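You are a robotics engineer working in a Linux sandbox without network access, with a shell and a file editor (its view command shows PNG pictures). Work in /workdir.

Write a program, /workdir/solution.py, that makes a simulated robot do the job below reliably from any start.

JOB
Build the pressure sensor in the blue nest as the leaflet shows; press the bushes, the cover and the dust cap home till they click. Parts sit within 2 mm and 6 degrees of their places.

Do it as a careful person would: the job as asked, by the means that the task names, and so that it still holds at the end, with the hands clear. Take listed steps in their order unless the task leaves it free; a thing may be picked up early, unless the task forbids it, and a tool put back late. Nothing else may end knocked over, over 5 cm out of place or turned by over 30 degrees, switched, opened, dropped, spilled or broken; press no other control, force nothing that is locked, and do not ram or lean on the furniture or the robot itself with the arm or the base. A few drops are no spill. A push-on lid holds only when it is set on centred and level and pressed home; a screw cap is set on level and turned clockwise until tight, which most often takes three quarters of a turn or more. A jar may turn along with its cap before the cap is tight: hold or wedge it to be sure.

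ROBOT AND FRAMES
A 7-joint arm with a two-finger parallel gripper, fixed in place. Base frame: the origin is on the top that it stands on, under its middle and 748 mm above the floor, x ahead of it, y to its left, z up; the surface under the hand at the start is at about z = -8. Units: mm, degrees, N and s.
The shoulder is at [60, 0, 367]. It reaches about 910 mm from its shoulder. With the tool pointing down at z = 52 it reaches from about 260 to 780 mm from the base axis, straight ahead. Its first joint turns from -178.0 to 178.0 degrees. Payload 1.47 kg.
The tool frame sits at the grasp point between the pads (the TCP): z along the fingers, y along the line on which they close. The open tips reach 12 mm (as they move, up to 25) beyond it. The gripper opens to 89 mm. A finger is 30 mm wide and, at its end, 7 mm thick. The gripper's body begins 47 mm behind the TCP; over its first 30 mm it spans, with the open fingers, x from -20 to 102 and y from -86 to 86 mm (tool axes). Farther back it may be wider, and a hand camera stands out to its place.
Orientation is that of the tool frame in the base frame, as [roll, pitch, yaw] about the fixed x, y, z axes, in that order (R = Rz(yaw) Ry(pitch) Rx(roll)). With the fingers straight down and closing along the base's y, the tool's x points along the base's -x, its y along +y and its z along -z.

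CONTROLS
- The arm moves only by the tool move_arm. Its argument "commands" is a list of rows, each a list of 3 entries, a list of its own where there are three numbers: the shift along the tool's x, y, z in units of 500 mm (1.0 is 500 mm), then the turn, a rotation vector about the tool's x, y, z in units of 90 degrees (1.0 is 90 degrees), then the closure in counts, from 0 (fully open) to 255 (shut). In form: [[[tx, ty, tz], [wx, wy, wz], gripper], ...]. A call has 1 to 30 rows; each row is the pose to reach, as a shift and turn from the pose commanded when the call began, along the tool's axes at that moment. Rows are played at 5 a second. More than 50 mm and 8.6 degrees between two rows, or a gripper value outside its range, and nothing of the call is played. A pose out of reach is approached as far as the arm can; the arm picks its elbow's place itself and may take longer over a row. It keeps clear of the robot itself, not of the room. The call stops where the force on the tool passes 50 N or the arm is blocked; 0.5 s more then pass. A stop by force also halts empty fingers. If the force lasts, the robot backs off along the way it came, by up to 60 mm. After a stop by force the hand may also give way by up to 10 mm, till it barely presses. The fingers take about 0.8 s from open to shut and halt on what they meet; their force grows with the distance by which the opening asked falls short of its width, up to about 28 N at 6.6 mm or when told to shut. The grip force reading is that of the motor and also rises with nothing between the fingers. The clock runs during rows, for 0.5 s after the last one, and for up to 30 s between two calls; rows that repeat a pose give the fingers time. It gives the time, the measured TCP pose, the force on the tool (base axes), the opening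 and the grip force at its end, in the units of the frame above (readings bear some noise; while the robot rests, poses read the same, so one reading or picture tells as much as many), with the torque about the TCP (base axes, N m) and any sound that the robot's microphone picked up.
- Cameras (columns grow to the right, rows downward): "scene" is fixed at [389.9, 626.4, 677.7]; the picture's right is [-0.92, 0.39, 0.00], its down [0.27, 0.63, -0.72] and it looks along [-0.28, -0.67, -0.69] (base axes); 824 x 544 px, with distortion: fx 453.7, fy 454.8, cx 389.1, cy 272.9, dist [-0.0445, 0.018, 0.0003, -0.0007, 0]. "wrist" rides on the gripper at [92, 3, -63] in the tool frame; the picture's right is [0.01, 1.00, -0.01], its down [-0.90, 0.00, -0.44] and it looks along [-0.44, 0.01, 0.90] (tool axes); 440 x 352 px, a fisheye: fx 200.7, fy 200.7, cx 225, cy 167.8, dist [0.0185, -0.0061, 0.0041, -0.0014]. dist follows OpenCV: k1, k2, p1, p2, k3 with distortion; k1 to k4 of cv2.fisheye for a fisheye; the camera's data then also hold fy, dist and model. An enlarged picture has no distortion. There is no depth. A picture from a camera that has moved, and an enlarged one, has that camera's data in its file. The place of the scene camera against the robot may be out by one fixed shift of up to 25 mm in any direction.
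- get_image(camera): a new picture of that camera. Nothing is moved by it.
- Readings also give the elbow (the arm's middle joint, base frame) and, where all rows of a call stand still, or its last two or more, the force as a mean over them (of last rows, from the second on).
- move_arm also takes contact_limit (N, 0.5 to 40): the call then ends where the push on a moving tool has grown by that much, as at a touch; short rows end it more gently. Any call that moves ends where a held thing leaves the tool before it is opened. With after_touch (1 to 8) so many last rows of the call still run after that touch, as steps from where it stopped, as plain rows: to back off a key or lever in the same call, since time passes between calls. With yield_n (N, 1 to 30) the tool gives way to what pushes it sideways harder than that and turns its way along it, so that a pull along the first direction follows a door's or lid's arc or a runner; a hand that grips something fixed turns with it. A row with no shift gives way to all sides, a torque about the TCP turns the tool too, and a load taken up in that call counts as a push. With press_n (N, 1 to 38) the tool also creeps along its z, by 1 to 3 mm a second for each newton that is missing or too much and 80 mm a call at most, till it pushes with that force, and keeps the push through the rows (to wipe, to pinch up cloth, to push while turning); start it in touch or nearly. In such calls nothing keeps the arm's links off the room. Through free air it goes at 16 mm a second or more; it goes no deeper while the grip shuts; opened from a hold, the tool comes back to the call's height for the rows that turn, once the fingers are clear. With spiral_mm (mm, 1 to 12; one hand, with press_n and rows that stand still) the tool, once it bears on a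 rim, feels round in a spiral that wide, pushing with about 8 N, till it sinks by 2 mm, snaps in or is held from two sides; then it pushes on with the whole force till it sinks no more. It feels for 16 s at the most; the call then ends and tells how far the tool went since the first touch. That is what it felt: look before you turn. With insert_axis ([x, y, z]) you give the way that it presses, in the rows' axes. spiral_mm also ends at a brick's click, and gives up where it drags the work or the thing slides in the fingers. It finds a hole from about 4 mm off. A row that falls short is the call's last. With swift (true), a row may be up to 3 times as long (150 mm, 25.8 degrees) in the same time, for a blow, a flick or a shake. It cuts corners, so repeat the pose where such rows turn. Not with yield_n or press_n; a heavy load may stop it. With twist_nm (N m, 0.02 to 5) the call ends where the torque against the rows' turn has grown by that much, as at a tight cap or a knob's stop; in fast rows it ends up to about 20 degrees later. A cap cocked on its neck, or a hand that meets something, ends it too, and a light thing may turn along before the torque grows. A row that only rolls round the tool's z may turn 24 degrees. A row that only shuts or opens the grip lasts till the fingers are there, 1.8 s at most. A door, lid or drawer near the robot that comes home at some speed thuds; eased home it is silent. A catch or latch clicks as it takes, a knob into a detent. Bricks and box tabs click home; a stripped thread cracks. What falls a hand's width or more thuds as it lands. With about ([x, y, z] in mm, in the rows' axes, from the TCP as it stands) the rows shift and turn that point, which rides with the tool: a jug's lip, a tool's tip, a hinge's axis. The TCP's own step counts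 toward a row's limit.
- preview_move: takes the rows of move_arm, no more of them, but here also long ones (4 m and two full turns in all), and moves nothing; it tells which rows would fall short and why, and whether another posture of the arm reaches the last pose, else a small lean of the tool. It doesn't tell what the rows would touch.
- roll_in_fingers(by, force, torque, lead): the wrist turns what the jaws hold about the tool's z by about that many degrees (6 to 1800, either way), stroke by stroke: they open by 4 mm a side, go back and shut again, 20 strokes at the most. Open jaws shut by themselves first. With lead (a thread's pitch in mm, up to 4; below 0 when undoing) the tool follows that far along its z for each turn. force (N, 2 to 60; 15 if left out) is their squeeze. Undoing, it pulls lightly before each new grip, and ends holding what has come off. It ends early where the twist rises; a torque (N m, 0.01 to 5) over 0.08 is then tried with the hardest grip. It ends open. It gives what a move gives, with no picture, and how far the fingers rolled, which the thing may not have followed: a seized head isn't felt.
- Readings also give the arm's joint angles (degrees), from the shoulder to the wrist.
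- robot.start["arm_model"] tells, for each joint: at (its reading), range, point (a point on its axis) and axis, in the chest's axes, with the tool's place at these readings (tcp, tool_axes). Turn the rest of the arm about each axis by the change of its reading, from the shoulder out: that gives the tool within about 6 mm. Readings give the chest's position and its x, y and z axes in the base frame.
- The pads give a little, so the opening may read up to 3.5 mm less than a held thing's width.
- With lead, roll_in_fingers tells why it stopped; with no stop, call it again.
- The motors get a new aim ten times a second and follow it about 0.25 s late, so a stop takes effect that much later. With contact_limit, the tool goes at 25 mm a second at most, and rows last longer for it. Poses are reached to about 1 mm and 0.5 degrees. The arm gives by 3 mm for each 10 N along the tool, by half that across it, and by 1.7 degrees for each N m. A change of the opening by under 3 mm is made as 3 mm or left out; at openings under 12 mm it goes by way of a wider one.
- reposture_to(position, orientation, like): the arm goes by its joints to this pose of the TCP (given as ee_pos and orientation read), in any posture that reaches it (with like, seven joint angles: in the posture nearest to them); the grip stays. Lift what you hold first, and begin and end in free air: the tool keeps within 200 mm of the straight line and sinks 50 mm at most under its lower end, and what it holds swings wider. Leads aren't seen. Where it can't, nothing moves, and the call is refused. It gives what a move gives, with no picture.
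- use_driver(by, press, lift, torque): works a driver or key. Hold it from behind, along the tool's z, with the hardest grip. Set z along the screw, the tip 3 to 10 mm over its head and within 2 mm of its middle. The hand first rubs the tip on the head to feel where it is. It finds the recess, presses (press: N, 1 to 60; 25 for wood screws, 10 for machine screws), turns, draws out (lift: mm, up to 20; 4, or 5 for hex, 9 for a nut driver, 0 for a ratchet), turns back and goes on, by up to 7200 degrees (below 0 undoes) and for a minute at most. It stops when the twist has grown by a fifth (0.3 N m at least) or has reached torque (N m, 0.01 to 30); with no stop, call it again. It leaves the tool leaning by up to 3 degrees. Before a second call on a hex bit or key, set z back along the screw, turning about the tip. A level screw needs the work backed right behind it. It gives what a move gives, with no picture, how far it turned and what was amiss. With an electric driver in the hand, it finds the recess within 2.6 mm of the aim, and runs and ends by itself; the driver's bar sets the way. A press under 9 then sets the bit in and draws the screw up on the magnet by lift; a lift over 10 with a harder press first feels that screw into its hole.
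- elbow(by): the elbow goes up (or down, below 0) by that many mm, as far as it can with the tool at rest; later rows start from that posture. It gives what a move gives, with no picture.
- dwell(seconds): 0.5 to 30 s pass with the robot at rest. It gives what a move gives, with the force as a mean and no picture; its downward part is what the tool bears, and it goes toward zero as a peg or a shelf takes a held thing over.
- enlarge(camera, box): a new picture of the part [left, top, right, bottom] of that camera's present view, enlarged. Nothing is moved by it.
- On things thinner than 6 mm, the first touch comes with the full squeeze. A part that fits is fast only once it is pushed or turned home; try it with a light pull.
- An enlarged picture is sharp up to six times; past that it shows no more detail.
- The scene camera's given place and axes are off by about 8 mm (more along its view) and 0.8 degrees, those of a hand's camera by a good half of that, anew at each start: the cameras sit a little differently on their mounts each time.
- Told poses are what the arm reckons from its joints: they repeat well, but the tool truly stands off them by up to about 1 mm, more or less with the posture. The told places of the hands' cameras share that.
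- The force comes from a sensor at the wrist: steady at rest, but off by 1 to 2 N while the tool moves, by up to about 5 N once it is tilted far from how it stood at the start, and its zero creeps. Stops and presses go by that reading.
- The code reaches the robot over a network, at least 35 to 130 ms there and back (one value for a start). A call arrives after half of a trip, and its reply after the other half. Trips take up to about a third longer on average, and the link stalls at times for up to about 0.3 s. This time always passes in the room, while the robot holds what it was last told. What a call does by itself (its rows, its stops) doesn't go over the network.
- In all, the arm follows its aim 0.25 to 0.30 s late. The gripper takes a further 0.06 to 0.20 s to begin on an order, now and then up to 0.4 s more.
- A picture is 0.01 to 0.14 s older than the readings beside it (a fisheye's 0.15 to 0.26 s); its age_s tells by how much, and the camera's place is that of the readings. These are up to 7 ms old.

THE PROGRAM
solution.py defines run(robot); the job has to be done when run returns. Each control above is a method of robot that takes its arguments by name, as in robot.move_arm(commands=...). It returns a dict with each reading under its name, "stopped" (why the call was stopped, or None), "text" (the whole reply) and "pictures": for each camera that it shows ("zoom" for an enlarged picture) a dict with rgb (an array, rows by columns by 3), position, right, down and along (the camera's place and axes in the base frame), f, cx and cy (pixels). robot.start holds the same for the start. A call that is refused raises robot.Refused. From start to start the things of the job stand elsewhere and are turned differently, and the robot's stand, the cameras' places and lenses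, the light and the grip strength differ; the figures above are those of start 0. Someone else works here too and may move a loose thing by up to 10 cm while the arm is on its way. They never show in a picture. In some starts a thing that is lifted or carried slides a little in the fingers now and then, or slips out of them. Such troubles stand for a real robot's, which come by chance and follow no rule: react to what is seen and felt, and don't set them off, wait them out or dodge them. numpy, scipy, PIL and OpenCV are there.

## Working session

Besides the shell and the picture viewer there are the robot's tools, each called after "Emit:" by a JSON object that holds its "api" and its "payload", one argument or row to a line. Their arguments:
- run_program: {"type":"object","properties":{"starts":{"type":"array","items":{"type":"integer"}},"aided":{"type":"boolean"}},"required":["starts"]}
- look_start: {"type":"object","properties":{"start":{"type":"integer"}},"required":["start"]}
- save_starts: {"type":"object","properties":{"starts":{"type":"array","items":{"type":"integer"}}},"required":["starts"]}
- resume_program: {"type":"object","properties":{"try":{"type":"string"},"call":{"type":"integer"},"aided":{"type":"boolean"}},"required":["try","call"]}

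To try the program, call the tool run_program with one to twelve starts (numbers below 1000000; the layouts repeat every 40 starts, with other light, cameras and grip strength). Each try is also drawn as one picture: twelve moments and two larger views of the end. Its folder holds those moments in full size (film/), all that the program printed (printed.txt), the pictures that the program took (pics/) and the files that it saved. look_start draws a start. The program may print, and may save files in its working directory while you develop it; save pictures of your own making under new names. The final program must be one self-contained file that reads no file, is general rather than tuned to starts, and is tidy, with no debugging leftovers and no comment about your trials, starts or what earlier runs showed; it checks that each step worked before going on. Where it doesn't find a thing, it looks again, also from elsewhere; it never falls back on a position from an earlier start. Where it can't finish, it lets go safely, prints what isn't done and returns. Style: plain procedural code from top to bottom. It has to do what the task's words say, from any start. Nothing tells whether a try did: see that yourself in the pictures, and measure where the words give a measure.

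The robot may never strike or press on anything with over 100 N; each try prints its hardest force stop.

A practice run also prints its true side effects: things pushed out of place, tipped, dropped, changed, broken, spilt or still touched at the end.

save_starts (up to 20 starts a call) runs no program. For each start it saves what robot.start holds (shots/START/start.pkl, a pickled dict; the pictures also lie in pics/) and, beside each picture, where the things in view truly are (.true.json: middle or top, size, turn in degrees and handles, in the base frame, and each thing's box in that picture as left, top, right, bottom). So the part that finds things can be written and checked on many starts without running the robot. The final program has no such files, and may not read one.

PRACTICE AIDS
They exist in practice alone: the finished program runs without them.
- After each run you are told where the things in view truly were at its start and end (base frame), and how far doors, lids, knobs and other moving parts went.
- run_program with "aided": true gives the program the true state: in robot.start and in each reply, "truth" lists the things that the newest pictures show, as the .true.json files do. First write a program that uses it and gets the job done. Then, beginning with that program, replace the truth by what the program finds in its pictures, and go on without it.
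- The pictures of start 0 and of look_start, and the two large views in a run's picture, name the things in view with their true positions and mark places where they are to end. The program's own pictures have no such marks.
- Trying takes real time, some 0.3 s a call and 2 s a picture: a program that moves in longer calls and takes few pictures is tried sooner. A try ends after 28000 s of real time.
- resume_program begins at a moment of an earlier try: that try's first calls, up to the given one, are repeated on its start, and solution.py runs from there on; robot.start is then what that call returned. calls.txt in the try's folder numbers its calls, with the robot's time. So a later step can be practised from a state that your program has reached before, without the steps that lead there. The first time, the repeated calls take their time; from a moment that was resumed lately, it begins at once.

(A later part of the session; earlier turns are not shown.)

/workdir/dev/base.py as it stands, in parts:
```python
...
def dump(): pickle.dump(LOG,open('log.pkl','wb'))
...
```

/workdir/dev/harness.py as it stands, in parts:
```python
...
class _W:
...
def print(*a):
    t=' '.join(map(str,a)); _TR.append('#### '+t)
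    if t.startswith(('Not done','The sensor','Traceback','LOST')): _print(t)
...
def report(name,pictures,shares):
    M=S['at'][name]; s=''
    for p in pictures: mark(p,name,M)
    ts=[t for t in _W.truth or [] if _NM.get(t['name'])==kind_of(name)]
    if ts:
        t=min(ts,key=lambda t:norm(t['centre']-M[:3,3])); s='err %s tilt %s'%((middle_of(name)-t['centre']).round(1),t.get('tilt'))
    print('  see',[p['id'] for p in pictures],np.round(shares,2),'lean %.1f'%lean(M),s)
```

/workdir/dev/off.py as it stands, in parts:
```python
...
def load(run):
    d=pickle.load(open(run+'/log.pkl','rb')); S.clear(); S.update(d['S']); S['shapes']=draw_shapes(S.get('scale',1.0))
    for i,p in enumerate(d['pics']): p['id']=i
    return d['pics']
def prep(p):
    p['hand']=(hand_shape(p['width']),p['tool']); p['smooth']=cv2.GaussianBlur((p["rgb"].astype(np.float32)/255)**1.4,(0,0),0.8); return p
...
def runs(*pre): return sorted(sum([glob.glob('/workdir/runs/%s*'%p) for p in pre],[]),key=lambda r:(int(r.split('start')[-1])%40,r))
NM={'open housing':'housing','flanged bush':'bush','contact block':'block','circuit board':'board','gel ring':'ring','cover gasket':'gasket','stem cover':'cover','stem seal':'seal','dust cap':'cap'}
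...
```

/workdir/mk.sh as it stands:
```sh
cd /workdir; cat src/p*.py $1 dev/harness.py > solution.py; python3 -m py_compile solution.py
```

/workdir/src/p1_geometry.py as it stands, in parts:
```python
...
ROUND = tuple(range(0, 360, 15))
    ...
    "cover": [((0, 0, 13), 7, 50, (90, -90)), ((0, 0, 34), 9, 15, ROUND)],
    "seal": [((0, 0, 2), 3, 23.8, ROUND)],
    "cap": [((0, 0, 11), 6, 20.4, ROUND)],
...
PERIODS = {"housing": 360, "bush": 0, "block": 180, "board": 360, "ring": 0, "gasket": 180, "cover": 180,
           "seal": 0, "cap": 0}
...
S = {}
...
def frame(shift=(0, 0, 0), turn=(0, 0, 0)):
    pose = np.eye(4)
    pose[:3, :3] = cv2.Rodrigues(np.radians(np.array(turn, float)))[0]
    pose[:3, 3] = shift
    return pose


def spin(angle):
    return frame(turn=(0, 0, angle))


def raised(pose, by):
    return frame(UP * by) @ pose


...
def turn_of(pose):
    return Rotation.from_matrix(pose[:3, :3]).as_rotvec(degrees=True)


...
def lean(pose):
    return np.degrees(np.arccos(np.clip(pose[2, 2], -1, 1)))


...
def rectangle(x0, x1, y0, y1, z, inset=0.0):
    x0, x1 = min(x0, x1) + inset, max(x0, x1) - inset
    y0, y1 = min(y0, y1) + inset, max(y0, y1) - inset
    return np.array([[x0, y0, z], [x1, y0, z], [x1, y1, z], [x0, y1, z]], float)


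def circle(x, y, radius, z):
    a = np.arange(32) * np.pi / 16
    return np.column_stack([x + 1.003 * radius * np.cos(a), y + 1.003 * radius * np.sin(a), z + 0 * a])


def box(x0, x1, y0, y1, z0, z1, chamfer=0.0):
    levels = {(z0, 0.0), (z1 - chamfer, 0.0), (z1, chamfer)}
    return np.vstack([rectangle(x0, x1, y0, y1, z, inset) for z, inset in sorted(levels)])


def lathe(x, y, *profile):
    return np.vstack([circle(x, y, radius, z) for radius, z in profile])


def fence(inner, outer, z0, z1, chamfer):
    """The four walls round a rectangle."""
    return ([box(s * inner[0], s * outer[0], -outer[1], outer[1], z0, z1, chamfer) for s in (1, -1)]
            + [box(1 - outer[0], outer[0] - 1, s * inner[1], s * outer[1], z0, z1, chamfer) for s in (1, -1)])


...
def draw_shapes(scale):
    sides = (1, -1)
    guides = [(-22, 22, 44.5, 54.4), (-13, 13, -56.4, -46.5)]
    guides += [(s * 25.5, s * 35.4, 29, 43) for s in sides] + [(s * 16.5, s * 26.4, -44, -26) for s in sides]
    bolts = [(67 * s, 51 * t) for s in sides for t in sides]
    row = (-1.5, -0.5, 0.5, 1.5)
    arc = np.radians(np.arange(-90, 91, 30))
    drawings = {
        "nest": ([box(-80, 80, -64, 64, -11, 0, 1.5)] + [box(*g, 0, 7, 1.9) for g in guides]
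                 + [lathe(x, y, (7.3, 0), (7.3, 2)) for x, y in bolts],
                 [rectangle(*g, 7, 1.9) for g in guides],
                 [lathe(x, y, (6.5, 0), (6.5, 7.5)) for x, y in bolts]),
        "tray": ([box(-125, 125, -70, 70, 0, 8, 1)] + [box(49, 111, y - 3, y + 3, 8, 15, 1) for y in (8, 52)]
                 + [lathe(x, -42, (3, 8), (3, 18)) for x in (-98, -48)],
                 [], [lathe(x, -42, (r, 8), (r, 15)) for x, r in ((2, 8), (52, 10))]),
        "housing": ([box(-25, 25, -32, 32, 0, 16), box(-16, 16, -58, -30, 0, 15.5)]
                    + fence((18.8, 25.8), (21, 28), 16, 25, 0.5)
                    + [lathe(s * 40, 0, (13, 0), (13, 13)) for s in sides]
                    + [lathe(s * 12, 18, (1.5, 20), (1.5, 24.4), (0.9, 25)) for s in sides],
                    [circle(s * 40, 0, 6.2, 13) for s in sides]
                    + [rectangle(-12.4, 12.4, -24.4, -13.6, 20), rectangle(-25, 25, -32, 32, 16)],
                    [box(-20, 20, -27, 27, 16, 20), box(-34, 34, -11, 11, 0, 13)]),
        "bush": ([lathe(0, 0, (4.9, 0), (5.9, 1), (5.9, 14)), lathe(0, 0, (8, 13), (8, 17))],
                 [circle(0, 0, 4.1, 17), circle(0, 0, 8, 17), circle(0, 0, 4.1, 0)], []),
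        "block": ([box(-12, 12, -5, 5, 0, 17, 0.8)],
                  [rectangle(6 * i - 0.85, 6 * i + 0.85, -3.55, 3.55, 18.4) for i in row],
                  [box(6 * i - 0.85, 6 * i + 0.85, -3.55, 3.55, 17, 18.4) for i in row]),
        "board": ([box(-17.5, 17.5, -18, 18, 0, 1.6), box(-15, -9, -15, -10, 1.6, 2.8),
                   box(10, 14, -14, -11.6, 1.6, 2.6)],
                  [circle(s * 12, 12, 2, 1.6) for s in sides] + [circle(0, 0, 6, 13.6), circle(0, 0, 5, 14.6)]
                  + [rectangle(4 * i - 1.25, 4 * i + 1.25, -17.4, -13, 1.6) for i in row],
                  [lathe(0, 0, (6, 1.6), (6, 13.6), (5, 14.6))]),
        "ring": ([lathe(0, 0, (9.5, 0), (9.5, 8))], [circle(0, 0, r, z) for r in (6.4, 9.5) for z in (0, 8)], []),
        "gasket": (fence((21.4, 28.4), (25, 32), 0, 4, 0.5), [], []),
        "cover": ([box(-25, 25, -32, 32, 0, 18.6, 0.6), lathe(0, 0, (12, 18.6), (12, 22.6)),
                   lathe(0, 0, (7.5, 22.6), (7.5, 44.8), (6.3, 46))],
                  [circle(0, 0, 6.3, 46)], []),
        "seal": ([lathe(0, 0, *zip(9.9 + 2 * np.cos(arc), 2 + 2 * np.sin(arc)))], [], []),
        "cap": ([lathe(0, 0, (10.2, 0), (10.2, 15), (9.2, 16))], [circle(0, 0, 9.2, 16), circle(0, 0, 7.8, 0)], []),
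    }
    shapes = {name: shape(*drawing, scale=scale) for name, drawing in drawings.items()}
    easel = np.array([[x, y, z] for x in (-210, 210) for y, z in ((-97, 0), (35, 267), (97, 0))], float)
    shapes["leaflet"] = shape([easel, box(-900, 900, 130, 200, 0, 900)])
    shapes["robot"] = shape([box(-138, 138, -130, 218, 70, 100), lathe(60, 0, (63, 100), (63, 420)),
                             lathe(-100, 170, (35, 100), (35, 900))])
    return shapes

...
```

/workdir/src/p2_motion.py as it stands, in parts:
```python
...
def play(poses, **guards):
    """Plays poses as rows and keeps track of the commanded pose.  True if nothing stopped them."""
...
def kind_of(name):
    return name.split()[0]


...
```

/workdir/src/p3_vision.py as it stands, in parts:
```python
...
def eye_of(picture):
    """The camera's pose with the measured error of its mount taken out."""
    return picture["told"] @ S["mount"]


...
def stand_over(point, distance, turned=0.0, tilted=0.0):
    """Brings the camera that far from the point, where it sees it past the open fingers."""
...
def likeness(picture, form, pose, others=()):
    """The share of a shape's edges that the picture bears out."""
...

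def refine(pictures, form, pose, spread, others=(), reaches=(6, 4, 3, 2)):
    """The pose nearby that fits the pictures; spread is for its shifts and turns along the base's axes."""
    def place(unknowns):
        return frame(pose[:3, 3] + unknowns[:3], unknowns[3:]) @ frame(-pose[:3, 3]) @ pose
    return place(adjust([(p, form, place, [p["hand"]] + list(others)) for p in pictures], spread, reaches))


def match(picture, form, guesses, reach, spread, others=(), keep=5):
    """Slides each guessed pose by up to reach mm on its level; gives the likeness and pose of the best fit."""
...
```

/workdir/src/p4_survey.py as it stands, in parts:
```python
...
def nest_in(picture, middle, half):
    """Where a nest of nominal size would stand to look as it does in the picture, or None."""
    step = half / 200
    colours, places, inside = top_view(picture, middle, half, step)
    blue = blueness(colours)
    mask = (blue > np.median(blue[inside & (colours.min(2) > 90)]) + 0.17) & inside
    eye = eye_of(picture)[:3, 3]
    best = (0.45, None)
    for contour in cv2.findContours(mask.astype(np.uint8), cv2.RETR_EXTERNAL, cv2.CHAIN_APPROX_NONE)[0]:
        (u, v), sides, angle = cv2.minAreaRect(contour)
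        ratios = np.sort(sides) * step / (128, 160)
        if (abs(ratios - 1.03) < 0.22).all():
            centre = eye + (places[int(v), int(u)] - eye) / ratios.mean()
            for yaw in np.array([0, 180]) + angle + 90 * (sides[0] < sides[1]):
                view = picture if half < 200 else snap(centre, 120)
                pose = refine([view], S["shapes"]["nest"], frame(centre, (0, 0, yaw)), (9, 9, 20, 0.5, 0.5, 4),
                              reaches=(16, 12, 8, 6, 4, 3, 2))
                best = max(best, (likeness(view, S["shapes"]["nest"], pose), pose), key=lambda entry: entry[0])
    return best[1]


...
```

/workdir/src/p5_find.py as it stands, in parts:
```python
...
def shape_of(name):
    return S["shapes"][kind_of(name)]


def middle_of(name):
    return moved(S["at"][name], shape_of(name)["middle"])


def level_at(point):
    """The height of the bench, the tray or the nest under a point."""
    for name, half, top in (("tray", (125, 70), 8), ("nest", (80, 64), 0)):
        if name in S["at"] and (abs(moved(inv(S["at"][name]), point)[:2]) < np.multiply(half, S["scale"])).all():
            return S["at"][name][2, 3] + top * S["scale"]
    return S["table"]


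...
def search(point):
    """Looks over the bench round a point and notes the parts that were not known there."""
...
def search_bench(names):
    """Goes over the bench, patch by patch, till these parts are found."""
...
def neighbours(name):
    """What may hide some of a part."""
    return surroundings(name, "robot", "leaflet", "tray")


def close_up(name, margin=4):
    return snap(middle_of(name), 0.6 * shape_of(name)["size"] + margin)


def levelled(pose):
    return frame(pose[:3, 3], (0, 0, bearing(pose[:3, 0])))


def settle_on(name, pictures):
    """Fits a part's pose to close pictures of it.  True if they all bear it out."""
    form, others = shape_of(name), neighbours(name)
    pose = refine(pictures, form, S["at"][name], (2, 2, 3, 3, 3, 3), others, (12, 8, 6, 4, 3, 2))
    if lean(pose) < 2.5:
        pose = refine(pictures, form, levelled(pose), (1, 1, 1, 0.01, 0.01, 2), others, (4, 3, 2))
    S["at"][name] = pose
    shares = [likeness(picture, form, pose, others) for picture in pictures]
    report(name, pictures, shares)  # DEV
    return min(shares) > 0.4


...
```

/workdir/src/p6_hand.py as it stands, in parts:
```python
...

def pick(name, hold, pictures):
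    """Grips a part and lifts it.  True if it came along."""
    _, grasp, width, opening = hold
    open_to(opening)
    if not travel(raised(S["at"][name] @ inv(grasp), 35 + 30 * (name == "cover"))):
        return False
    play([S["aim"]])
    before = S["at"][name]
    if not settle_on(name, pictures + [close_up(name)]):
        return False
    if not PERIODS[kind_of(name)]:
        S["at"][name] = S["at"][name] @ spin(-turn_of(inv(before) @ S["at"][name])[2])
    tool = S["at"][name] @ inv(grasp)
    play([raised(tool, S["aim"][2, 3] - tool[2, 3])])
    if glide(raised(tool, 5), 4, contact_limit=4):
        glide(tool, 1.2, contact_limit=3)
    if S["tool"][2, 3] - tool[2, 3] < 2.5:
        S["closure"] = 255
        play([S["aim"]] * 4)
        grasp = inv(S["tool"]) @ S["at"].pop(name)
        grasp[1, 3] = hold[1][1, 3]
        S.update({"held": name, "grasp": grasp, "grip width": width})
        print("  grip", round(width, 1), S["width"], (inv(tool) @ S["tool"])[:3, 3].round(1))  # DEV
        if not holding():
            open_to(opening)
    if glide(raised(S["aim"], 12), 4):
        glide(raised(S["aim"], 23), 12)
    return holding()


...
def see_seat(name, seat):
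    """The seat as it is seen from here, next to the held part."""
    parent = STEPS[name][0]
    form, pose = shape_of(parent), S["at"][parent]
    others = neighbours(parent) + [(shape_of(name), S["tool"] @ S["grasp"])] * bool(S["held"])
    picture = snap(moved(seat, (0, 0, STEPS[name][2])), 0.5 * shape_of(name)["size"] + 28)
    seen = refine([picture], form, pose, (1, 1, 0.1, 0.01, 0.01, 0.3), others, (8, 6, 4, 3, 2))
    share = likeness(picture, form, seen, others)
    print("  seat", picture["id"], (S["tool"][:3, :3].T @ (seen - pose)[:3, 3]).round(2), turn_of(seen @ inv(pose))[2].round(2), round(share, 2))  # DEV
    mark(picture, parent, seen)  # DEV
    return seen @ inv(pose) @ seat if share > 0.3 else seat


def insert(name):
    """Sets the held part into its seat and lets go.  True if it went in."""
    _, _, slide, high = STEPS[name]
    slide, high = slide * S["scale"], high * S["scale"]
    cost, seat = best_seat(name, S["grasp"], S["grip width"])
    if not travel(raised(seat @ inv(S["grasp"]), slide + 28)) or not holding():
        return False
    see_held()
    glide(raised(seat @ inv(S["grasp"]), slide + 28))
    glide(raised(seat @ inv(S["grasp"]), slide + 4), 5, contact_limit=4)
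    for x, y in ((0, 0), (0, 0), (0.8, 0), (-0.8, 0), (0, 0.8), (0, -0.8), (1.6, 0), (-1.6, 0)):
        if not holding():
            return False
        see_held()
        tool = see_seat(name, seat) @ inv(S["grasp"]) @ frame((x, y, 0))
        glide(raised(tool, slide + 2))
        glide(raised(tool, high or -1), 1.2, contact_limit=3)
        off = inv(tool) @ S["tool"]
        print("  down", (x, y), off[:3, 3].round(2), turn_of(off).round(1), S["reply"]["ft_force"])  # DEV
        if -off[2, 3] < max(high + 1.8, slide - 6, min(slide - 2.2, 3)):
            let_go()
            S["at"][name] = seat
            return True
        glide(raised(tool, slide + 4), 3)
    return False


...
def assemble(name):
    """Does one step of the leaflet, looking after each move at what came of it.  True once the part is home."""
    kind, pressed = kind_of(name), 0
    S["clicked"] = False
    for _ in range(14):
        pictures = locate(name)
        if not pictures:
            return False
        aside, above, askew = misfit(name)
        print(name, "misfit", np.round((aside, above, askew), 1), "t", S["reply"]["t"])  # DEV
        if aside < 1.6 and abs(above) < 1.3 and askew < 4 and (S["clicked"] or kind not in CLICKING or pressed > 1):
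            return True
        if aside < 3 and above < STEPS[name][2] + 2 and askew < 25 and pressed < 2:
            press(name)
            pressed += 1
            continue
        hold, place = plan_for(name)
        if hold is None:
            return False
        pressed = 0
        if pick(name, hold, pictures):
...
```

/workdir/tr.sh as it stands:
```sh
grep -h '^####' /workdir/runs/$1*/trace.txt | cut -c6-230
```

View /workdir/view/s.png

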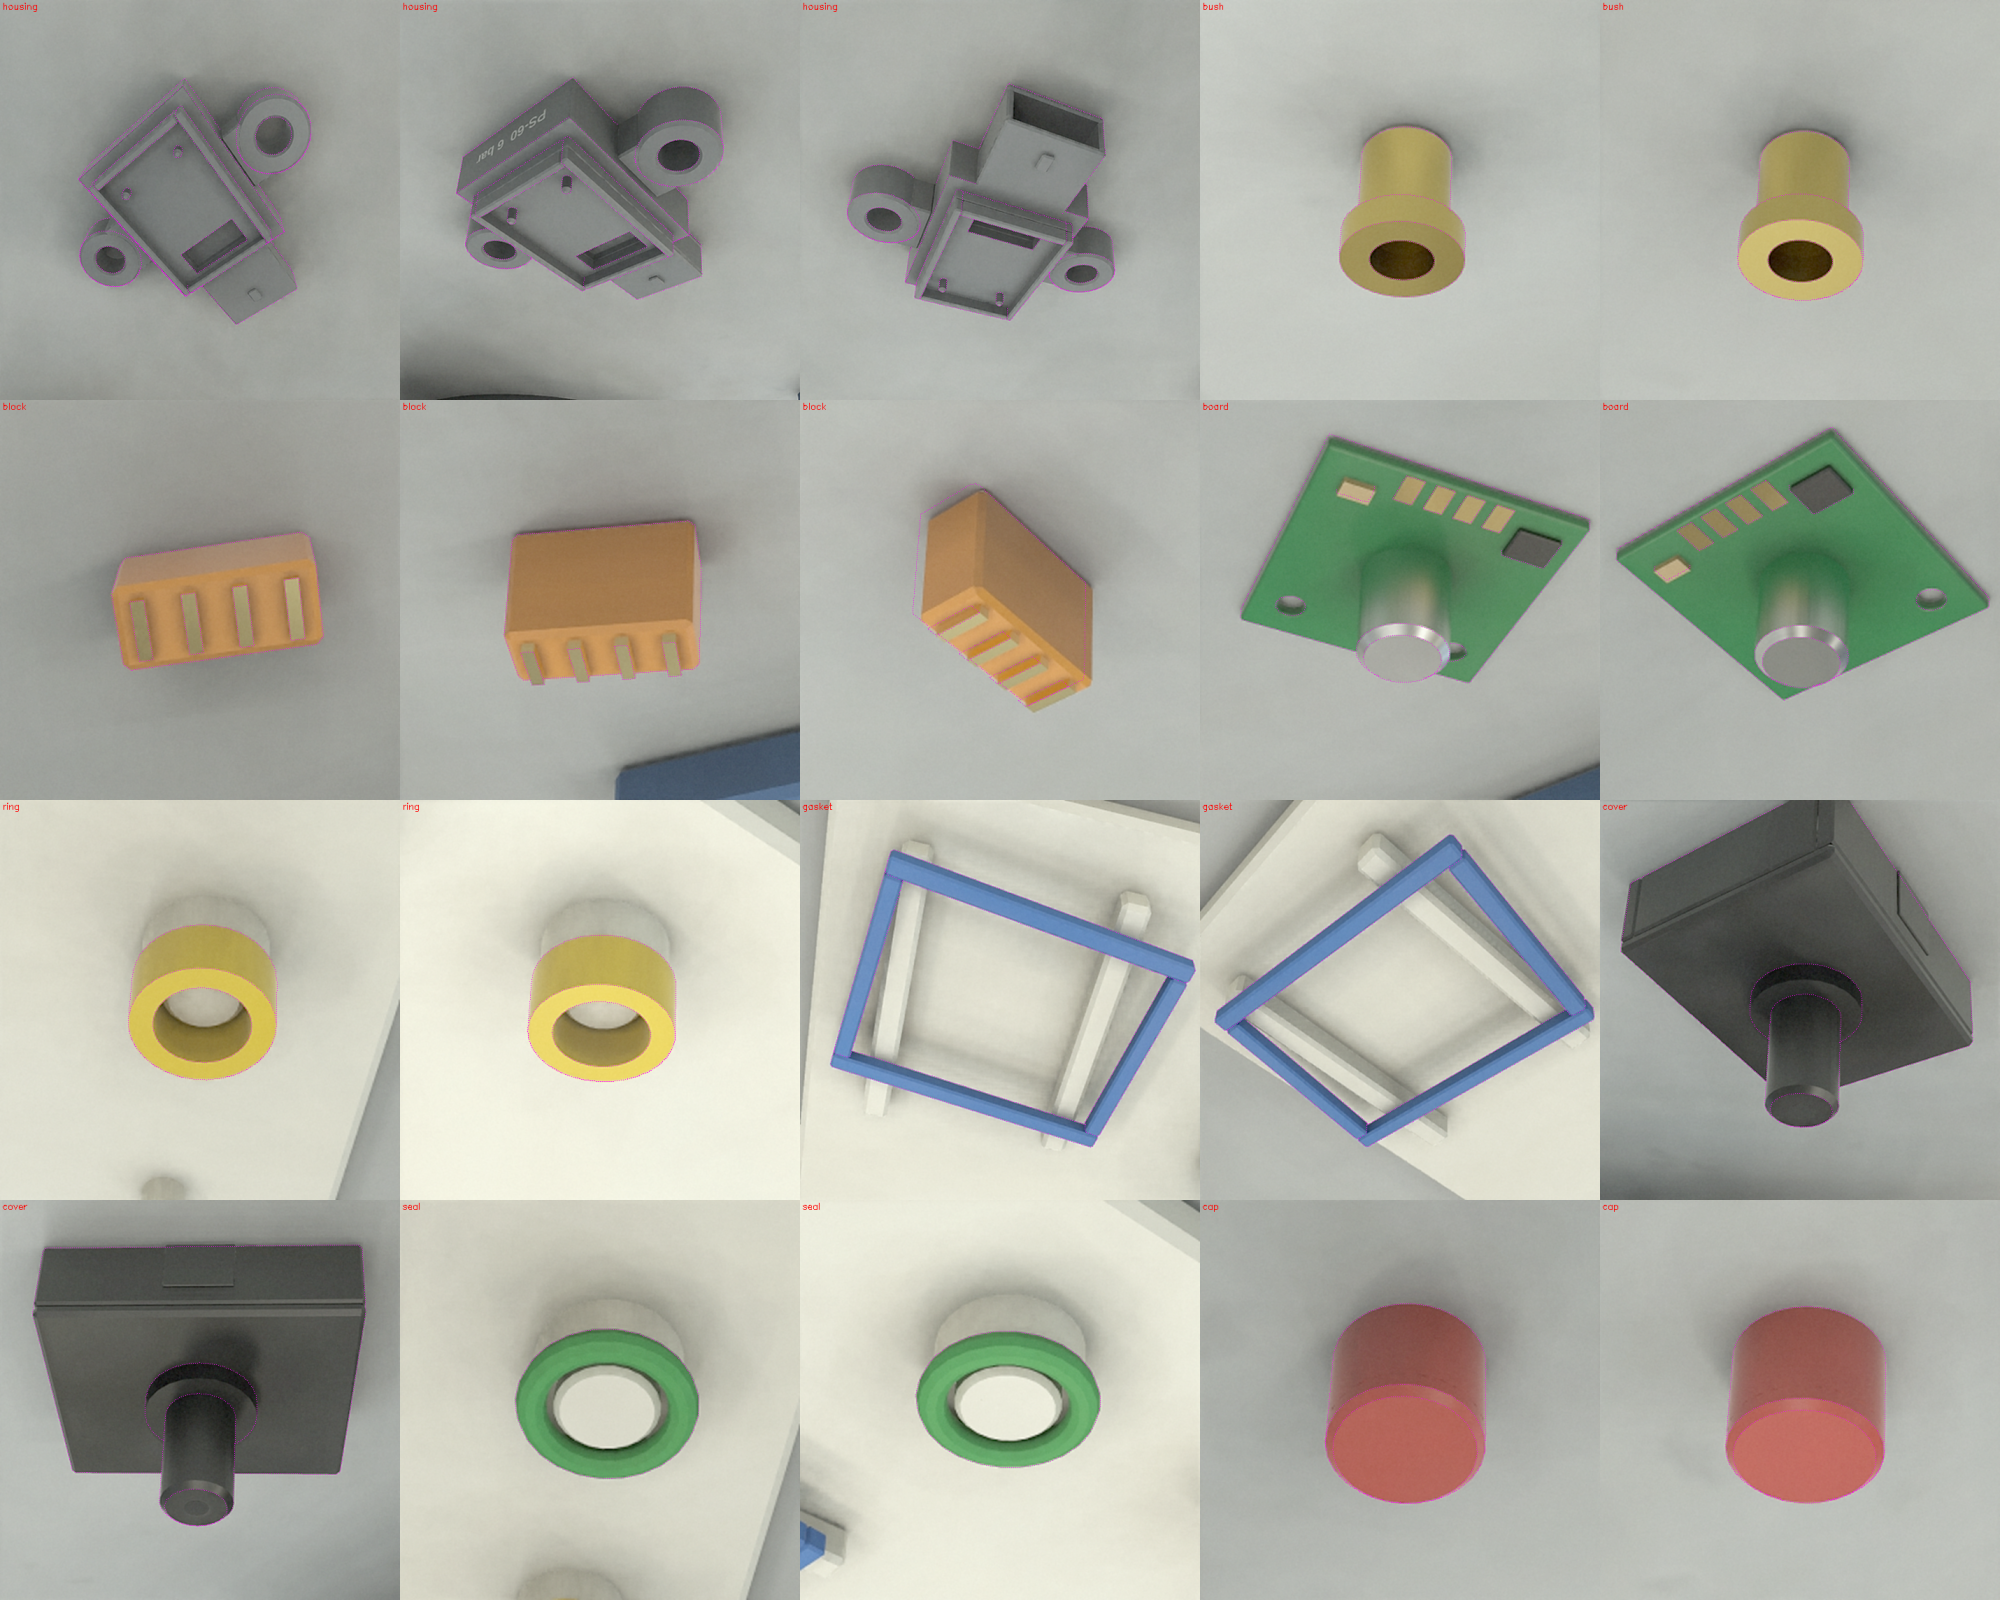

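```bash
cd /workdir && python3 - <<'E'
s=open('src/p1_geometry.py').read()
s=s.replace('''    levels = {(z0, 0.0), (z1 - chamfer, 0.0), (z1, chamfer)}
    return np.vstack([rectangle(x0, x1, y0, y1, z, inset) for z, inset in sorted(levels)])
''','''    """A box with its top edges chamfered."""
    levels = {(z0, 0.0), (z1 - chamfer, 0.0), (z1, chamfer)}
    return np.vstack([rectangle(x0, x1, y0, y1, z, inset) for z, inset in sorted(levels)])


def brick(x0, x1, y0, y1, z0, z1, chamfer):
    """A box with all its edges chamfered."""
    corners = box(x0, x1, y0, y1, z0, z1)
    inward = np.sign(corners.mean(0) - corners) * chamfer
    return np.vstack([corners + inward * (1 - axis) for axis in np.eye(3)])
''')
s=s.replace("return ([box(s * inner[0]","return ([brick(s * inner[0]").replace("+ [box(1 - outer[0]","+ [brick(1 - outer[0]")
s=s.replace("[box(-25, 25, -32, 32, 0, 16), box(-16, 16, -58, -30, 0, 15.5)]","[brick(-25, 25, -32, 32, 0, 16, 0.3), brick(-16, 16, -58, -30, 0, 16, 0.5)]").replace("fence((18.8, 25.8), (21, 28), 16, 25, 0.5)","fence((18.7, 25.7), (21, 28), 15.5, 25, 0.5)")
s=s.replace("rectangle(-12.4, 12.4, -24.4, -13.6, 20), rectangle(-25, 25, -32, 32, 16)]","rectangle(-12.35, 12.35, -24.35, -13.65, 20), rectangle(-25, 25, -32, 32, 15.9, 0.1)]\n                    + [circle(s * 40, 0, 13, 13) for s in sides]")
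s=s.replace("(4.9, 0), (5.9, 1), (5.9, 14)","(4.95, 0), (5.95, 1), (5.95, 14)").replace("circle(0, 0, 4.1, 17)","circle(0, 0, 4.15, 17)").replace("circle(0, 0, 4.1, 0)","circle(0, 0, 4.15, 0)")
s=s.replace("box(-12, 12, -5, 5, 0, 17, 0.8)","brick(-12, 12, -5, 5, 0, 17, 0.8)").replace("box(-17.5, 17.5, -18, 18, 0, 1.6)","brick(-17.5, 17.5, -18, 18, 0, 1.6, 0.3)").replace("for r in (6.4, 9.5)","for r in (6.33, 9.5)").replace("fence((21.4, 28.4), (25, 32), 0, 4, 0.5)","fence((21.35, 28.35), (25, 32), 0, 4, 0.5)")
s=s.replace("box(-25, 25, -32, 32, 0, 18.6, 0.6), lathe(0, 0, (12, 18.6), (12, 22.6))","brick(-25, 25, -32, 32, 0, 18.6, 0.7), lathe(0, 0, (11.95, 18.6), (11.95, 21.8), (11.15, 22.6))").replace("(7.5, 22.6), (7.5, 44.8)","(7.47, 22.6), (7.47, 44.8)")
s=s.replace("(10.2, 0), (10.2, 15), (9.2, 16))], [circle(0, 0, 9.2, 16)","(10.17, 0), (10.17, 15), (9.17, 16))], [circle(0, 0, 9.17, 16)")
open('src/p1_geometry.py','w').write(s)
E
cat > /tmp/a.py <<'E'
exec(open('/workdir/dev/off.py').read())
import collections
T=pickle.load(open('dev/truth40.pkl','rb')); Z=collections.defaultdict(list)
for s in T:
    d={t['name']:t for t in T[s]}
    if 'kitting board' in d:
        k=sum(d['kitting board']['size'][:2])/390
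        for n in NM:
            if n in d: Z[n].append(np.array(d[n]['size'])/k)
for n in Z: print(n,np.mean(Z[n],0))
R=collections.defaultdict(list)
for r in runs('017'):
    P=load(r); print(S['table'],S['scale'])
    for name in S['at']:
        ps=[prep(p) for p in P if p.get('fit',('',))[0]==name]
        if not ps: continue
        f=shape_of(name); M=refine(ps,f,ps[-1]['fit'][1],(1,1,1,.01,.01,1),reaches=(10,8,8,8)); e=[]
        for p in ps:
            F=refine([p],f,M,(1,1,1,.01,.01,1),reaches=(12,8,6,4,3,2,2)); F=refine([p],f,F,(3,3,3,.01,.01,1),reaches=(3,2,2)); ray=M[:3,3]-eye_of(p)[:3,3]; ray/=norm(ray); d=(F-M)[:3,3]
            e.append(np.r_[d@ray,norm(d-ray*(d@ray)),likeness(p,f,F),p['tool'][:3,:3].T@d])
        e=np.array(e); print('%-8s'%name,'z',round(M[2,3]-S['table'],2),'along',e[:,0],'across',e[:,1].mean().round(2),'like',e[:,2].min().round(2),'tool',e[:,3:].mean(0))
E
python3 /tmp/a.py
```

```text
open housing [105.92  90.06  25.09]
flanged bush [15.94 15.94 16.94]
contact block [24.14  9.98 18.38]
circuit board [35.03 36.03 14.7 ]
gel ring [19.01 19.01  8.08]
cover gasket [49.94 63.98  3.98]
stem cover [49.94 63.98 45.92]
stem seal [24.14 24.14  3.98]
dust cap [20.33 20.33 15.94]
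-8.225143106573002 0.9247154158731522
nest     z 11.43 along [0.66 0.5  0.65 0.29] across 0.26 like 0.86 tool [-0.    0.2   0.54]
seal     z 14.0 along [-0.67 -0.95 -1.27 -1.04 -0.83 -1.3  -0.84 -0.31] across 0.31 like 1.0 tool [ 0.22  0.22 -0.87]
board    z 0.17 along [ 0.32  0.73 -2.67 -2.46  0.52  0.52 -2.15  0.37] across 0.37 like 0.63 tool [ 0.16  0.29 -0.58]
gasket   z 13.96 along [ 0.11  0.12 -0.2  -0.17  0.26 -0.16  0.2   0.38] across 0.35 like 0.97 tool [-0.05  0.26  0.06]
ring     z 13.76 along [-0.03 -0.44 -0.52 -0.36  0.23 -0.4  -0.02  0.17] across 0.38 like 0.98 tool [-0.08  0.21 -0.19]
bush 1   z 0.26 along [ 0.48 -0.48 -0.89 -0.34  0.21 -0.51 -0.11 -0.1 ] across 0.32 like 0.82 tool [ 0.11  0.25 -0.2 ]
cap      z 0.09 along [ 0.35 -0.07 -0.01 -0.04  0.3   0.22  0.32  0.41] across 0.3 like 0.78 tool [-0.05  0.21  0.18]
block    z 0.34 along [ 0.11  0.31  0.06 -0.02  0.17  0.14  0.1   0.08] across 0.27 like 0.9 tool [-0.02  0.25  0.12]
housing  z 0.19 along [0.53 0.42 0.49 0.22 0.3  0.4  0.41 0.52] across 0.3 like 0.73 tool [-0.06  0.25  0.41]
cover    z 0.07 along [ 0.31  0.1  -0.2   0.03 -0.02 -0.09 -0.08 -0.18] across 0.33 like 0.72 tool [-0.05  0.26 -0.03]
-3.816062793784905 1.0406253898074769
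nest     z 12.39 along [-0.01  0.45  0.33  0.26] across 0.11 like 0.83 tool [-0.02 -0.06  0.26]
seal     z 15.41 along [-1.42 -1.21 -0.82 -1.05 -0.85 -1.25 -1.25 -1.24] across 0.1 like 1.0 tool [ 0.27  0.05 -1.1 ]
gasket   z 15.46 along [ 0.   -0.24 -0.33  0.07  0.02 -0.42 -0.12 -0.38] across 0.2 like 0.95 tool [ 0.01  0.17 -0.18]
bush 1   z -0.09 along [ 0.14 -0.46 -0.12 -0.21 -0.1  -0.46 -0.44 -0.43] across 0.18 like 0.82 tool [ 0.07  0.13 -0.25]
block    z -0.06 along [-0.23 -0.29 -0.69 -0.3  -0.34 -0.27 -0.41 -0.07] across 0.19 like 0.89 tool [ 0.06  0.08 -0.32]
ring     z 15.47 along [-0.18 -0.36 -0.51 -0.26 -0.18 -0.35 -0.44 -0.26] across 0.16 like 0.97 tool [ 0.03  0.05 -0.32]
cap      z 8.28 along [ 0.18  0.18 -0.05  0.06  0.2   0.14  0.08  0.22] across 0.14 like 0.75 tool [-0.04  0.11  0.12]
board    z -0.03 along [-0.09  0.32 -1.87  0.49 -1.88  0.06  0.    0.66] across 0.19 like 0.72 tool [ 0.03  0.07 -0.29]
housing  z -0.1 along [ 0.08  0.08  0.19  0.12  0.19 -0.1   0.13  0.23] across 0.14 like 0.76 tool [-0.1   0.03  0.1 ]
cover    z -0.25 along [-0.01 -0.04 -0.41 -0.71 -0.34 -0.49 -0.99  0.12] across 0.15 like 0.79 tool [ 0.09  0.12 -0.35]
```

```bash
cd /workdir && python3 - <<'E'
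s=open('src/p1_geometry.py').read()
s=s.replace("9.9 + 2 * np.cos(arc), 2 + 2 * np.sin(arc)","10 + 2 * np.cos(arc), 2 + 2 * np.sin(arc)").replace("np.arange(-90, 91, 30)","np.arange(-90, 91, 18)").replace("3, 23.8, ROUND","3, 24, ROUND")
s=s.replace("for x, r in ((2, 8), (52, 10))","for x, r in ((2, 8.7), (52, 11))")
open('src/p1_geometry.py','w').write(s)
s=open('src/p3_vision.py').read()
s=s.replace("def refine(pictures, form","def refine(picture, form").replace("that fits the pictures; spread","that fits the picture; spread").replace('[(p, form, place, [p["hand"]] + list(others)) for p in pictures]','[(picture, form, place, [picture["hand"]] + list(others))]').replace("refine([picture], ","refine(picture, ")
open('src/p3_vision.py','w').write(s)
s=open('src/p4_survey.py').read(); s=s.replace("refine([view], ","refine(view, "); open('src/p4_survey.py','w').write(s)
s=open('src/p5_find.py').read()
a=s.index("def settle_on")
s=s[:a]+'''def fit_upright(picture, form, pose, level, others):
    """Fits an upright part that rests on a known level; its size in the picture has a say in its height."""
    pose = refine(picture, form, levelled(pose), (1, 1, 1, 0.01, 0.01, 1), others, (8, 6, 4, 3, 2))
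    if abs(pose[2, 3] - level) > 3:
        return pose
    ray = pose[:3, 3] - eye_of(picture)[:3, 3]
    height = level + np.clip((pose[2, 3] - level) / 2, -0.35, 0.35)
    pose = frame(ray * (height - pose[2, 3]) / ray[2]) @ pose
    return refine(picture, form, pose, (1, 1, 0.001, 0.01, 0.01, 1), others, (4, 3, 2))


def sight(name):
    """Fits a part's pose to a close picture of it.  True if it is there."""
    form, others, picture = shape_of(name), neighbours(name), close_up(name, 6)
    _, pose = match(picture, form, [S["at"][name]], 8, (2, 2, 3, 4, 4, 4), others)
    pose = refine(picture, form, pose, (2, 2, 3, 4, 4, 4), others, (10, 8, 6, 4, 3, 2))
    share = likeness(picture, form, pose, others)
    if lean(pose) < 2.5 and norm((pose[:3, 3] - middle_of("nest"))[:2]) > 60:
        level = min(level_at(pose[:3, 3]), S["table"] + 15 * S["scale"], key=lambda z: abs(z - pose[2, 3]))
        pose = fit_upright(picture, form, pose, level, others)
    if not PERIODS[kind_of(name)]:
        pose = pose @ spin(-turn_of(inv(S["at"][name]) @ pose)[2])
    S["at"][name] = pose
    report(name, [picture], share)  # DEV
    return share > 0.5


def locate(name):
    """Finds a part: where it was last seen, else round that spot, else anywhere on the bench."""
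    for _ in range(3):
        if name in S["at"]:
            pose, point = S["at"][name], middle_of(name)
            for view in ((0, -15), (50, 5)):
                S["at"][name] = pose
                if stand_over(point, 170, *view) and sight(name):
                    return True
            del S["at"][name]
            search(point)
        if not search_bench([name]):
            break
    return False


'''
open('src/p5_find.py','w').write(s)
s=open('src/p6_hand.py').read()
s=s.replace('''    before = S["at"][name]
    if not settle_on(name, pictures + [close_up(name)]):
        return False
    if not PERIODS[kind_of(name)]:
        S["at"][name] = S["at"][name] @ spin(-turn_of(inv(before) @ S["at"][name])[2])
''','''    if not sight(name):
        return False
''').replace("pick(name, hold, pictures)","pick(name, hold)").replace('''        pictures = locate(name)
        if not pictures:''','''        if not locate(name):''')
s=s.replace("seen = refine([picture], form, pose, (1, 1, 0.1, 0.01, 0.01, 0.3), others, (8, 6, 4, 3, 2))","seen = fit_upright(picture, form, pose, pose[2, 3], others)").replace('0.5 * shape_of(name)["size"] + 28','0.5 * shape_of(name)["size"] + 32')
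s=s.replace('''or pressed > 1):
            return True''','''or pressed > 1):
            S["at"][name] = raised(levelled(S["at"][name]), -above)
            return True''')
s=s.replace('''        if -off[2, 3] < max(high + 1.8, slide - 6, min(slide - 2.2, 3)):''','''        goal = max(high + 1.8, slide - 6, min(slide - 2.2, 3))
        if -off[2, 3] > goal and name not in ("gasket", "seal"):
            play([S["aim"]] * 3, press_n=6, spiral_mm=2.5)
            off = inv(tool) @ S["tool"]
            print("  spiral", off[:3, 3].round(2), turn_of(off).round(1), S["reply"]["ft_force"], S["reply"]["stopped"], S["reply"]["text"][-330:].replace("\\n", "|"))  # DEV
        if -off[2, 3] < goal:''')
open('src/p6_hand.py','w').write(s)
s=open('dev/harness.py').read()
s+='''_assemble=assemble
def assemble(name):
    _pk.dump({k:v for k,v in S.items() if k not in('robot','shapes')},open('ck_%s.pkl'%name.replace(' ',''),'wb')); print('== STEP',name,'call',_W.n)
    return _assemble(name)
def restore(robot,run,name):
    S.update(_pk.load(open('/workdir/runs/%s/ck_%s.pkl'%(run,name.replace(' ','')),'rb'))); S.update(robot=robot,shapes=draw_shapes(S['scale']))
'''
open('dev/harness.py','w').write(s)
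E
sed -i 's/cut -c6-230/cut -c6-420/' tr.sh; sh mk.sh
```

```text
(no output)
```

Emit:
{"api": "run_program", "payload": {
  "starts": [40,49],
  "aided": true
}}

```text
start 40: the program ran to its end; ended at 374 s after 298 calls; force stops 1, the hardest at 50 N; side effects: none; picture: runs/018_start40/film.png
truly, at the start (base frame, mm): open housing middle [117.0, 282.0, 5.0], turned 3.0 degrees; contact block middle [437.0, 53.0, 2.0], turned 15.0 degrees; circuit board middle [377.0, 358.0, 0.0], turned 43.0 degrees; gel ring middle [576.0, 177.0, 12.0], turned 4.0 degrees; cover gasket middle [652.0, 261.0, 10.0], turned 3.0 degrees; stem seal middle [630.0, 181.0, 10.0], turned -179.0 degrees; stem cover middle [62.0, 382.0, 17.0], turned -80.0 degrees; flanged bush middle [615.0, 126.0, 1.0], turned -106.0 degrees; flanged bush middle [257.0, 72.0, 1.0], turned -156.0 degrees; dust cap middle [627.0, 59.0, 1.0], turned -141.0 degrees; leaflet middle [191.0, 583.0, 125.0], turned -11.0 degrees
truly, at the end (base frame, mm): open housing middle [291.0, 219.0, 18.0], turned -2.0 degrees; contact block middle [437.0, 53.0, 2.0], turned 15.0 degrees; circuit board middle [377.0, 358.0, 0.0], turned 43.0 degrees; gel ring middle [576.0, 177.0, 12.0], turned 4.0 degrees; cover gasket middle [652.0, 261.0, 10.0], turned 3.0 degrees; stem seal middle [630.0, 181.0, 10.0], turned -179.0 degrees; stem cover middle [62.0, 382.0, 17.0], turned -80.0 degrees; flanged bush middle [335.0, 231.0, 15.0], turned -119.0 degrees; flanged bush middle [257.0, 72.0, 1.0], turned -156.0 degrees; dust cap middle [627.0, 59.0, 1.0], turned -141.0 degrees; kitting board middle [571.0, 222.0, 2.0], turned 4.0 degrees; leaflet middle [191.0, 583.0, 125.0],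 turned -11.0 degrees
LOST housing 11.6 [116. 294.  25.]
LOST bush 1 23.2 [334. 230.   6.]
Not done: the bush 1 could not be fitted, nor what follows it.
real 385 cpu 15

start 49: the program ran to its end; ended at 761 s after 589 calls; force stops 0; side effects: none; picture: runs/018_start49/film.png
truly, at the start (base frame, mm): open housing middle [232.0, 213.0, 3.0], turned 2.0 degrees; contact block middle [349.0, 108.0, 0.0], turned 121.0 degrees; circuit board middle [432.0, 40.0, -2.0], turned 75.0 degrees; gel ring middle [534.0, -252.0, 9.0], turned -33.0 degrees; cover gasket middle [633.0, -239.0, 7.0], turned -41.0 degrees; stem seal middle [573.0, -277.0, 7.0], turned -46.0 degrees; stem cover middle [38.0, 287.0, 13.0], turned -142.0 degrees; flanged bush middle [404.0, -67.0, 0.0], turned -146.0 degrees; flanged bush middle [301.0, -249.0, 0.0], turned 162.0 degrees; dust cap middle [610.0, -44.0, -1.0], turned 40.0 degrees; leaflet middle [605.0, 236.0, 124.0], turned -40.0 degrees; kitting board middle [554.0, -219.0, 0.0], turned -33.0 degrees
truly, at the end (base frame, mm): open housing middle [319.0, -5.0, 14.0], turned -42.0 degrees; contact block middle [315.0, -9.0, 23.0], turned 138.0 degrees; circuit board middle [330.0, 8.0, 28.0], turned -42.0 degrees; gel ring middle [330.0, 8.0, 26.0], turned 43.0 degrees; cover gasket middle [487.0, -358.0, -6.0], turned 99.0 degrees; stem seal middle [577.0, -281.0, 7.0], turned -47.0 degrees; stem cover middle [38.0, 287.0, 13.0], turned -142.0 degrees; flanged bush middle [299.0, 28.0, 12.0], turned -172.0 degrees; flanged bush middle [354.0, -21.0, 12.0], turned 159.0 degrees; dust cap middle [610.0, -44.0, -1.0], turned 40.0 degrees; kitting board middle [558.0, -222.0, 0.0], turned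 -34.0 degrees
LOST bush 1 20.5 [354. -21.   4.]
LOST bush 1 20.5 [354. -21.   4.]
Not done: the gasket could not be fitted, nor what follows it.
real 746 cpu 27
```

```bash
cd /workdir && sh tr.sh 018_start40 | head -150
```

```text
CAL [ 0.53  0.12  0.77  0.08 -0.02 -0.27 -0.01 -0.   -0.12  0.22 -0.  ] [  3.199   4.629 -12.053   0.077  -0.315  -0.182  -3.141   5.557  -2.592  -0.037   0.074] [0.88, 0.87, 0.87, 0.87, 0.88]
TOUCH -0.44
TRAY 0.61
FOUND [] 56.5
== STEP housing call 52
  see [23] 0.84 lean 0.0 err [ 0.4 -0.6  0.6] tilt 0
housing misfit [185.4 -12.8   5.5] t 59.4
  see [24] 0.82 lean 0.0 err [ 0.6 -0.6  0.3] tilt 0
  grip 45.1 45.2 [ 0.5 -0.3 -0.7]
   ! 65 [116.7, 289.3, 67.7] stopped in row 3: the held thing left the tool; the commanded pose is now the measured one None
LOST housing 11.6 [116. 294.  25.]
  see [25] 0.44 lean 0.0 err [3.7 3.3 5.7] tilt 0
  see [26] 0.64 lean 0.0 err [ 1.  -0.6  0.3] tilt 0
housing misfit [184.5 -13.1   5.4] t 78.4
  see [27] 0.82 lean 0.0 err [ 1.1 -0.7  0.2] tilt 0
  grip 45.1 45.2 [ 0.  -0.2 -0.2]
  held 28 [-0.34  0.69  0.08  0.25  0.15 -0.31] 0.81
  held 29 [-0.1   0.01  0.08  0.03 -0.08 -0.  ] 0.82
  seat 30 [0.08 0.65 0.23] 0.07 0.92
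  down (0, 0) [ 0.19 -0.14  0.06] [ 0.2 -0.2  0. ] [-0.3, 0.0, 0.2]
  see [31] 0.86 lean 0.3 err [-0.7 -1.1  0.4] tilt 0
housing misfit [0.2 0.  0.3] t 107.0
== STEP bush 1 call 95
  see [32] 0.9 lean 0.0 err [-0.4 -1.3  0.4] tilt 0
bush 1 misfit [300.2 -12.7   0. ] t 109.9
  see [33] 0.86 lean 0.0 err [-0.2 -1.5  0.2] tilt 0
  grip 17.2 16.4 [ 0.   0.7 -0.4]
  held 34 [ 0.05  0.75 -0.42  0.66  0.56  0.47] 0.81
  held 35 [ 0.45 -0.13 -0.05  0.07  0.12  0.39] 0.87
  seat 36 [-0.11  0.21  0.17] 0.13 0.76
  down (0, 0) [ 0.09 -0.03 -6.9 ] [-0.1 -0.2 -0.1] [-0.2, 0.0, -0.4]
  see [37] 0.96 lean 0.3 err [-0.4 -1.   0.8] tilt 0
bush 1 misfit [0.4 2.7 0.3] t 138.9
   ! 127 [335.0, 231.6, 48.5] None snap
  press 12 [ 1.77  0.05 -1.04] [-2.6, -1.2, 12.3] True
  see [38] 0.97 lean 0.4 err [-0.7 -0.4  0.8] tilt 0
bush 1 misfit [0.7 1.7 0.4] t 152.5
  see [39] 0.97 lean 0.5 err [ 0.3 -0.5  1. ] tilt 0
bush 1 misfit [0.7 1.9 0.5] t 162.5
  see [40] 0.97 lean 0.4 err [ 0.4 -0.9  0.6] tilt 0
   ! 148 [336.1, 230.3, 45.5] stopped in row 1: the force on the tool passed its limit at 50 N (the readings are from after the stop); the commanded pose is now the measured one None
  grip 17.2 23.2 [ 0.6 -0.3 -2.1]
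LOST bush 1 23.2 [334. 230.   6.]
  see [41] 0.97 lean 0.4 err [-0.4 -1.3  0.9] tilt 0
bush 1 misfit [1.1 1.8 0.4] t 182.8
  see [42] 0.97 lean 0.5 err [-0.5 -1.1  0.8] tilt 0
bush 1 misfit [1.  1.7 0.5] t 194.4
  see [43] 0.97 lean 0.5 err [-0.3 -0.9  0.9] tilt 0
bush 1 misfit [1.1 1.8 0.5] t 204.4
  see [44] 0.91 lean 0.3 err [-0.6 -1.4  0.5] tilt 0
  grip 17.2 16.4 [ 0.8 -0.3 -2.5]
  held 45 [-0.39  0.91  0.16  0.3   1.41  0.36] 0.69
  held 46 [ 0.09 -0.64 -0.08  0.18  0.05  0.48] 0.73
  seat 47 [-1.84 -0.59  0.35] -0.09 0.31
  down (0, 0) [ 0.62  0.67 -7.48] [ 0.3 -0.1  0.3] [1.7, -0.2, 0.1]
  see [48] 0.97 lean 0.4 err [-0.6 -1.1  0.7] tilt 0
bush 1 misfit [0.9 1.6 0.4] t 231.9
  press 12 [ 0.34 -0.32 -0.94] [-3.7, -1.3, 14.1] False
  press 25 [ 0.49 -0.33 -0.84] [-6.3, -3.8, 24.9] False
  press 37 [ 0.63 -0.33 -0.74] [-9.6, -6.2, 36.3] False
  see [49] 0.98 lean 0.4 err [-0.4 -0.9  0.9] tilt 0
bush 1 misfit [1.  1.8 0.4] t 250.0
  press 12 [ 0.29  0.03 -1.04] [-2.8, -2.3, 11.8] False
  press 25 [ 0.43  0.03 -0.94] [-6.4, -5.3, 25.5] False
  press 37 [ 0.5  -0.04 -0.84] [-9.6, -7.8, 36.7] False
  see [50] 0.98 lean 0.4 err [-0.4 -0.7  0.8] tilt 0
bush 1 misfit [0.9 1.7 0.4] t 267.0
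  see [51] 0.89 lean 0.3 err [-0.8 -0.9  0.6] tilt 0
  grip 17.2 16.4 [ 0.3 -0.4 -2.3]
  held 52 [-0.18  0.65  0.28  0.04  0.79  0.4 ] 0.69
  held 53 [-0.09  0.21 -0.05  0.1  -0.16  0.13] 0.72
  seat 54 [-0.34  0.26  0.36] 0.48 0.16
  down (0, 0) [ 0.18  0.39 -7.48] [ 0.1 -0.2  0.2] [0.3, 0.6, -0.9]
  see [55] 0.97 lean 0.4 err [-0.3 -0.7  0.7] tilt 0
bush 1 misfit [1.  1.6 0.4] t 294.6
  press 12 [-0.   -0.1  -0.64] [-3.6, -3.2, 14.3] False
  press 25 [ 0.07 -0.17 -0.54] [-5.9, -5.1, 22.5] False
  press 37 [ 0.21 -0.18 -0.44] [-9.4, -7.8, 36.7] False
  see [56] 0.98 lean 0.4 err [-0.4 -0.5  0.8] tilt 0
bush 1 misfit [1.  1.7 0.4] t 312.8
  press 12 [ 0.36  0.24 -1.04] [-4.0, -3.0, 14.3] False
  press 25 [ 0.51  0.24 -0.94] [-6.0, -5.0, 22.8] False
  press 37 [ 0.51  0.24 -0.84] [-9.5, -8.2, 36.6] False
  see [57] 0.98 lean 0.5 err [-0.2 -0.4  0.7] tilt 0
bush 1 misfit [1.2 1.6 0.5] t 329.7
  see [58] 0.94 lean 0.3 err [-0.5 -0.7  0.4] tilt 0
  grip 17.2 16.4 [ 0.7 -0.4 -2.7]
  held 59 [-0.36  0.38  0.01  0.59  1.85 -0.15] 0.69
  held 60 [ 0.55  0.44  0.    0.04  0.11 -0.1 ] 0.7
  seat 61 [-1.9   0.96  0.39] 1.2 0.34
  down (0, 0) [-0.29 -0.14 -8.  ] [ 0.3 -0.1  0. ] [0.4, 0.4, 0.3]
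  see [62] 0.97 lean 0.4 err [-0.2 -0.9  0.8] tilt 0
bush 1 misfit [1.2 1.7 0.4] t 357.4
  press 12 [ 0.72  0.16 -0.94] [-1.7, -1.9, 10.8] False
  press 25 [ 0.86  0.16 -0.84] [-5.5, -4.9, 24.6] False
  press 37 [ 0.92  0.08 -0.74] [-9.1, -8.0, 38.8] False
Not done: the bush 1 could not be fitted, nor what follows it.
```

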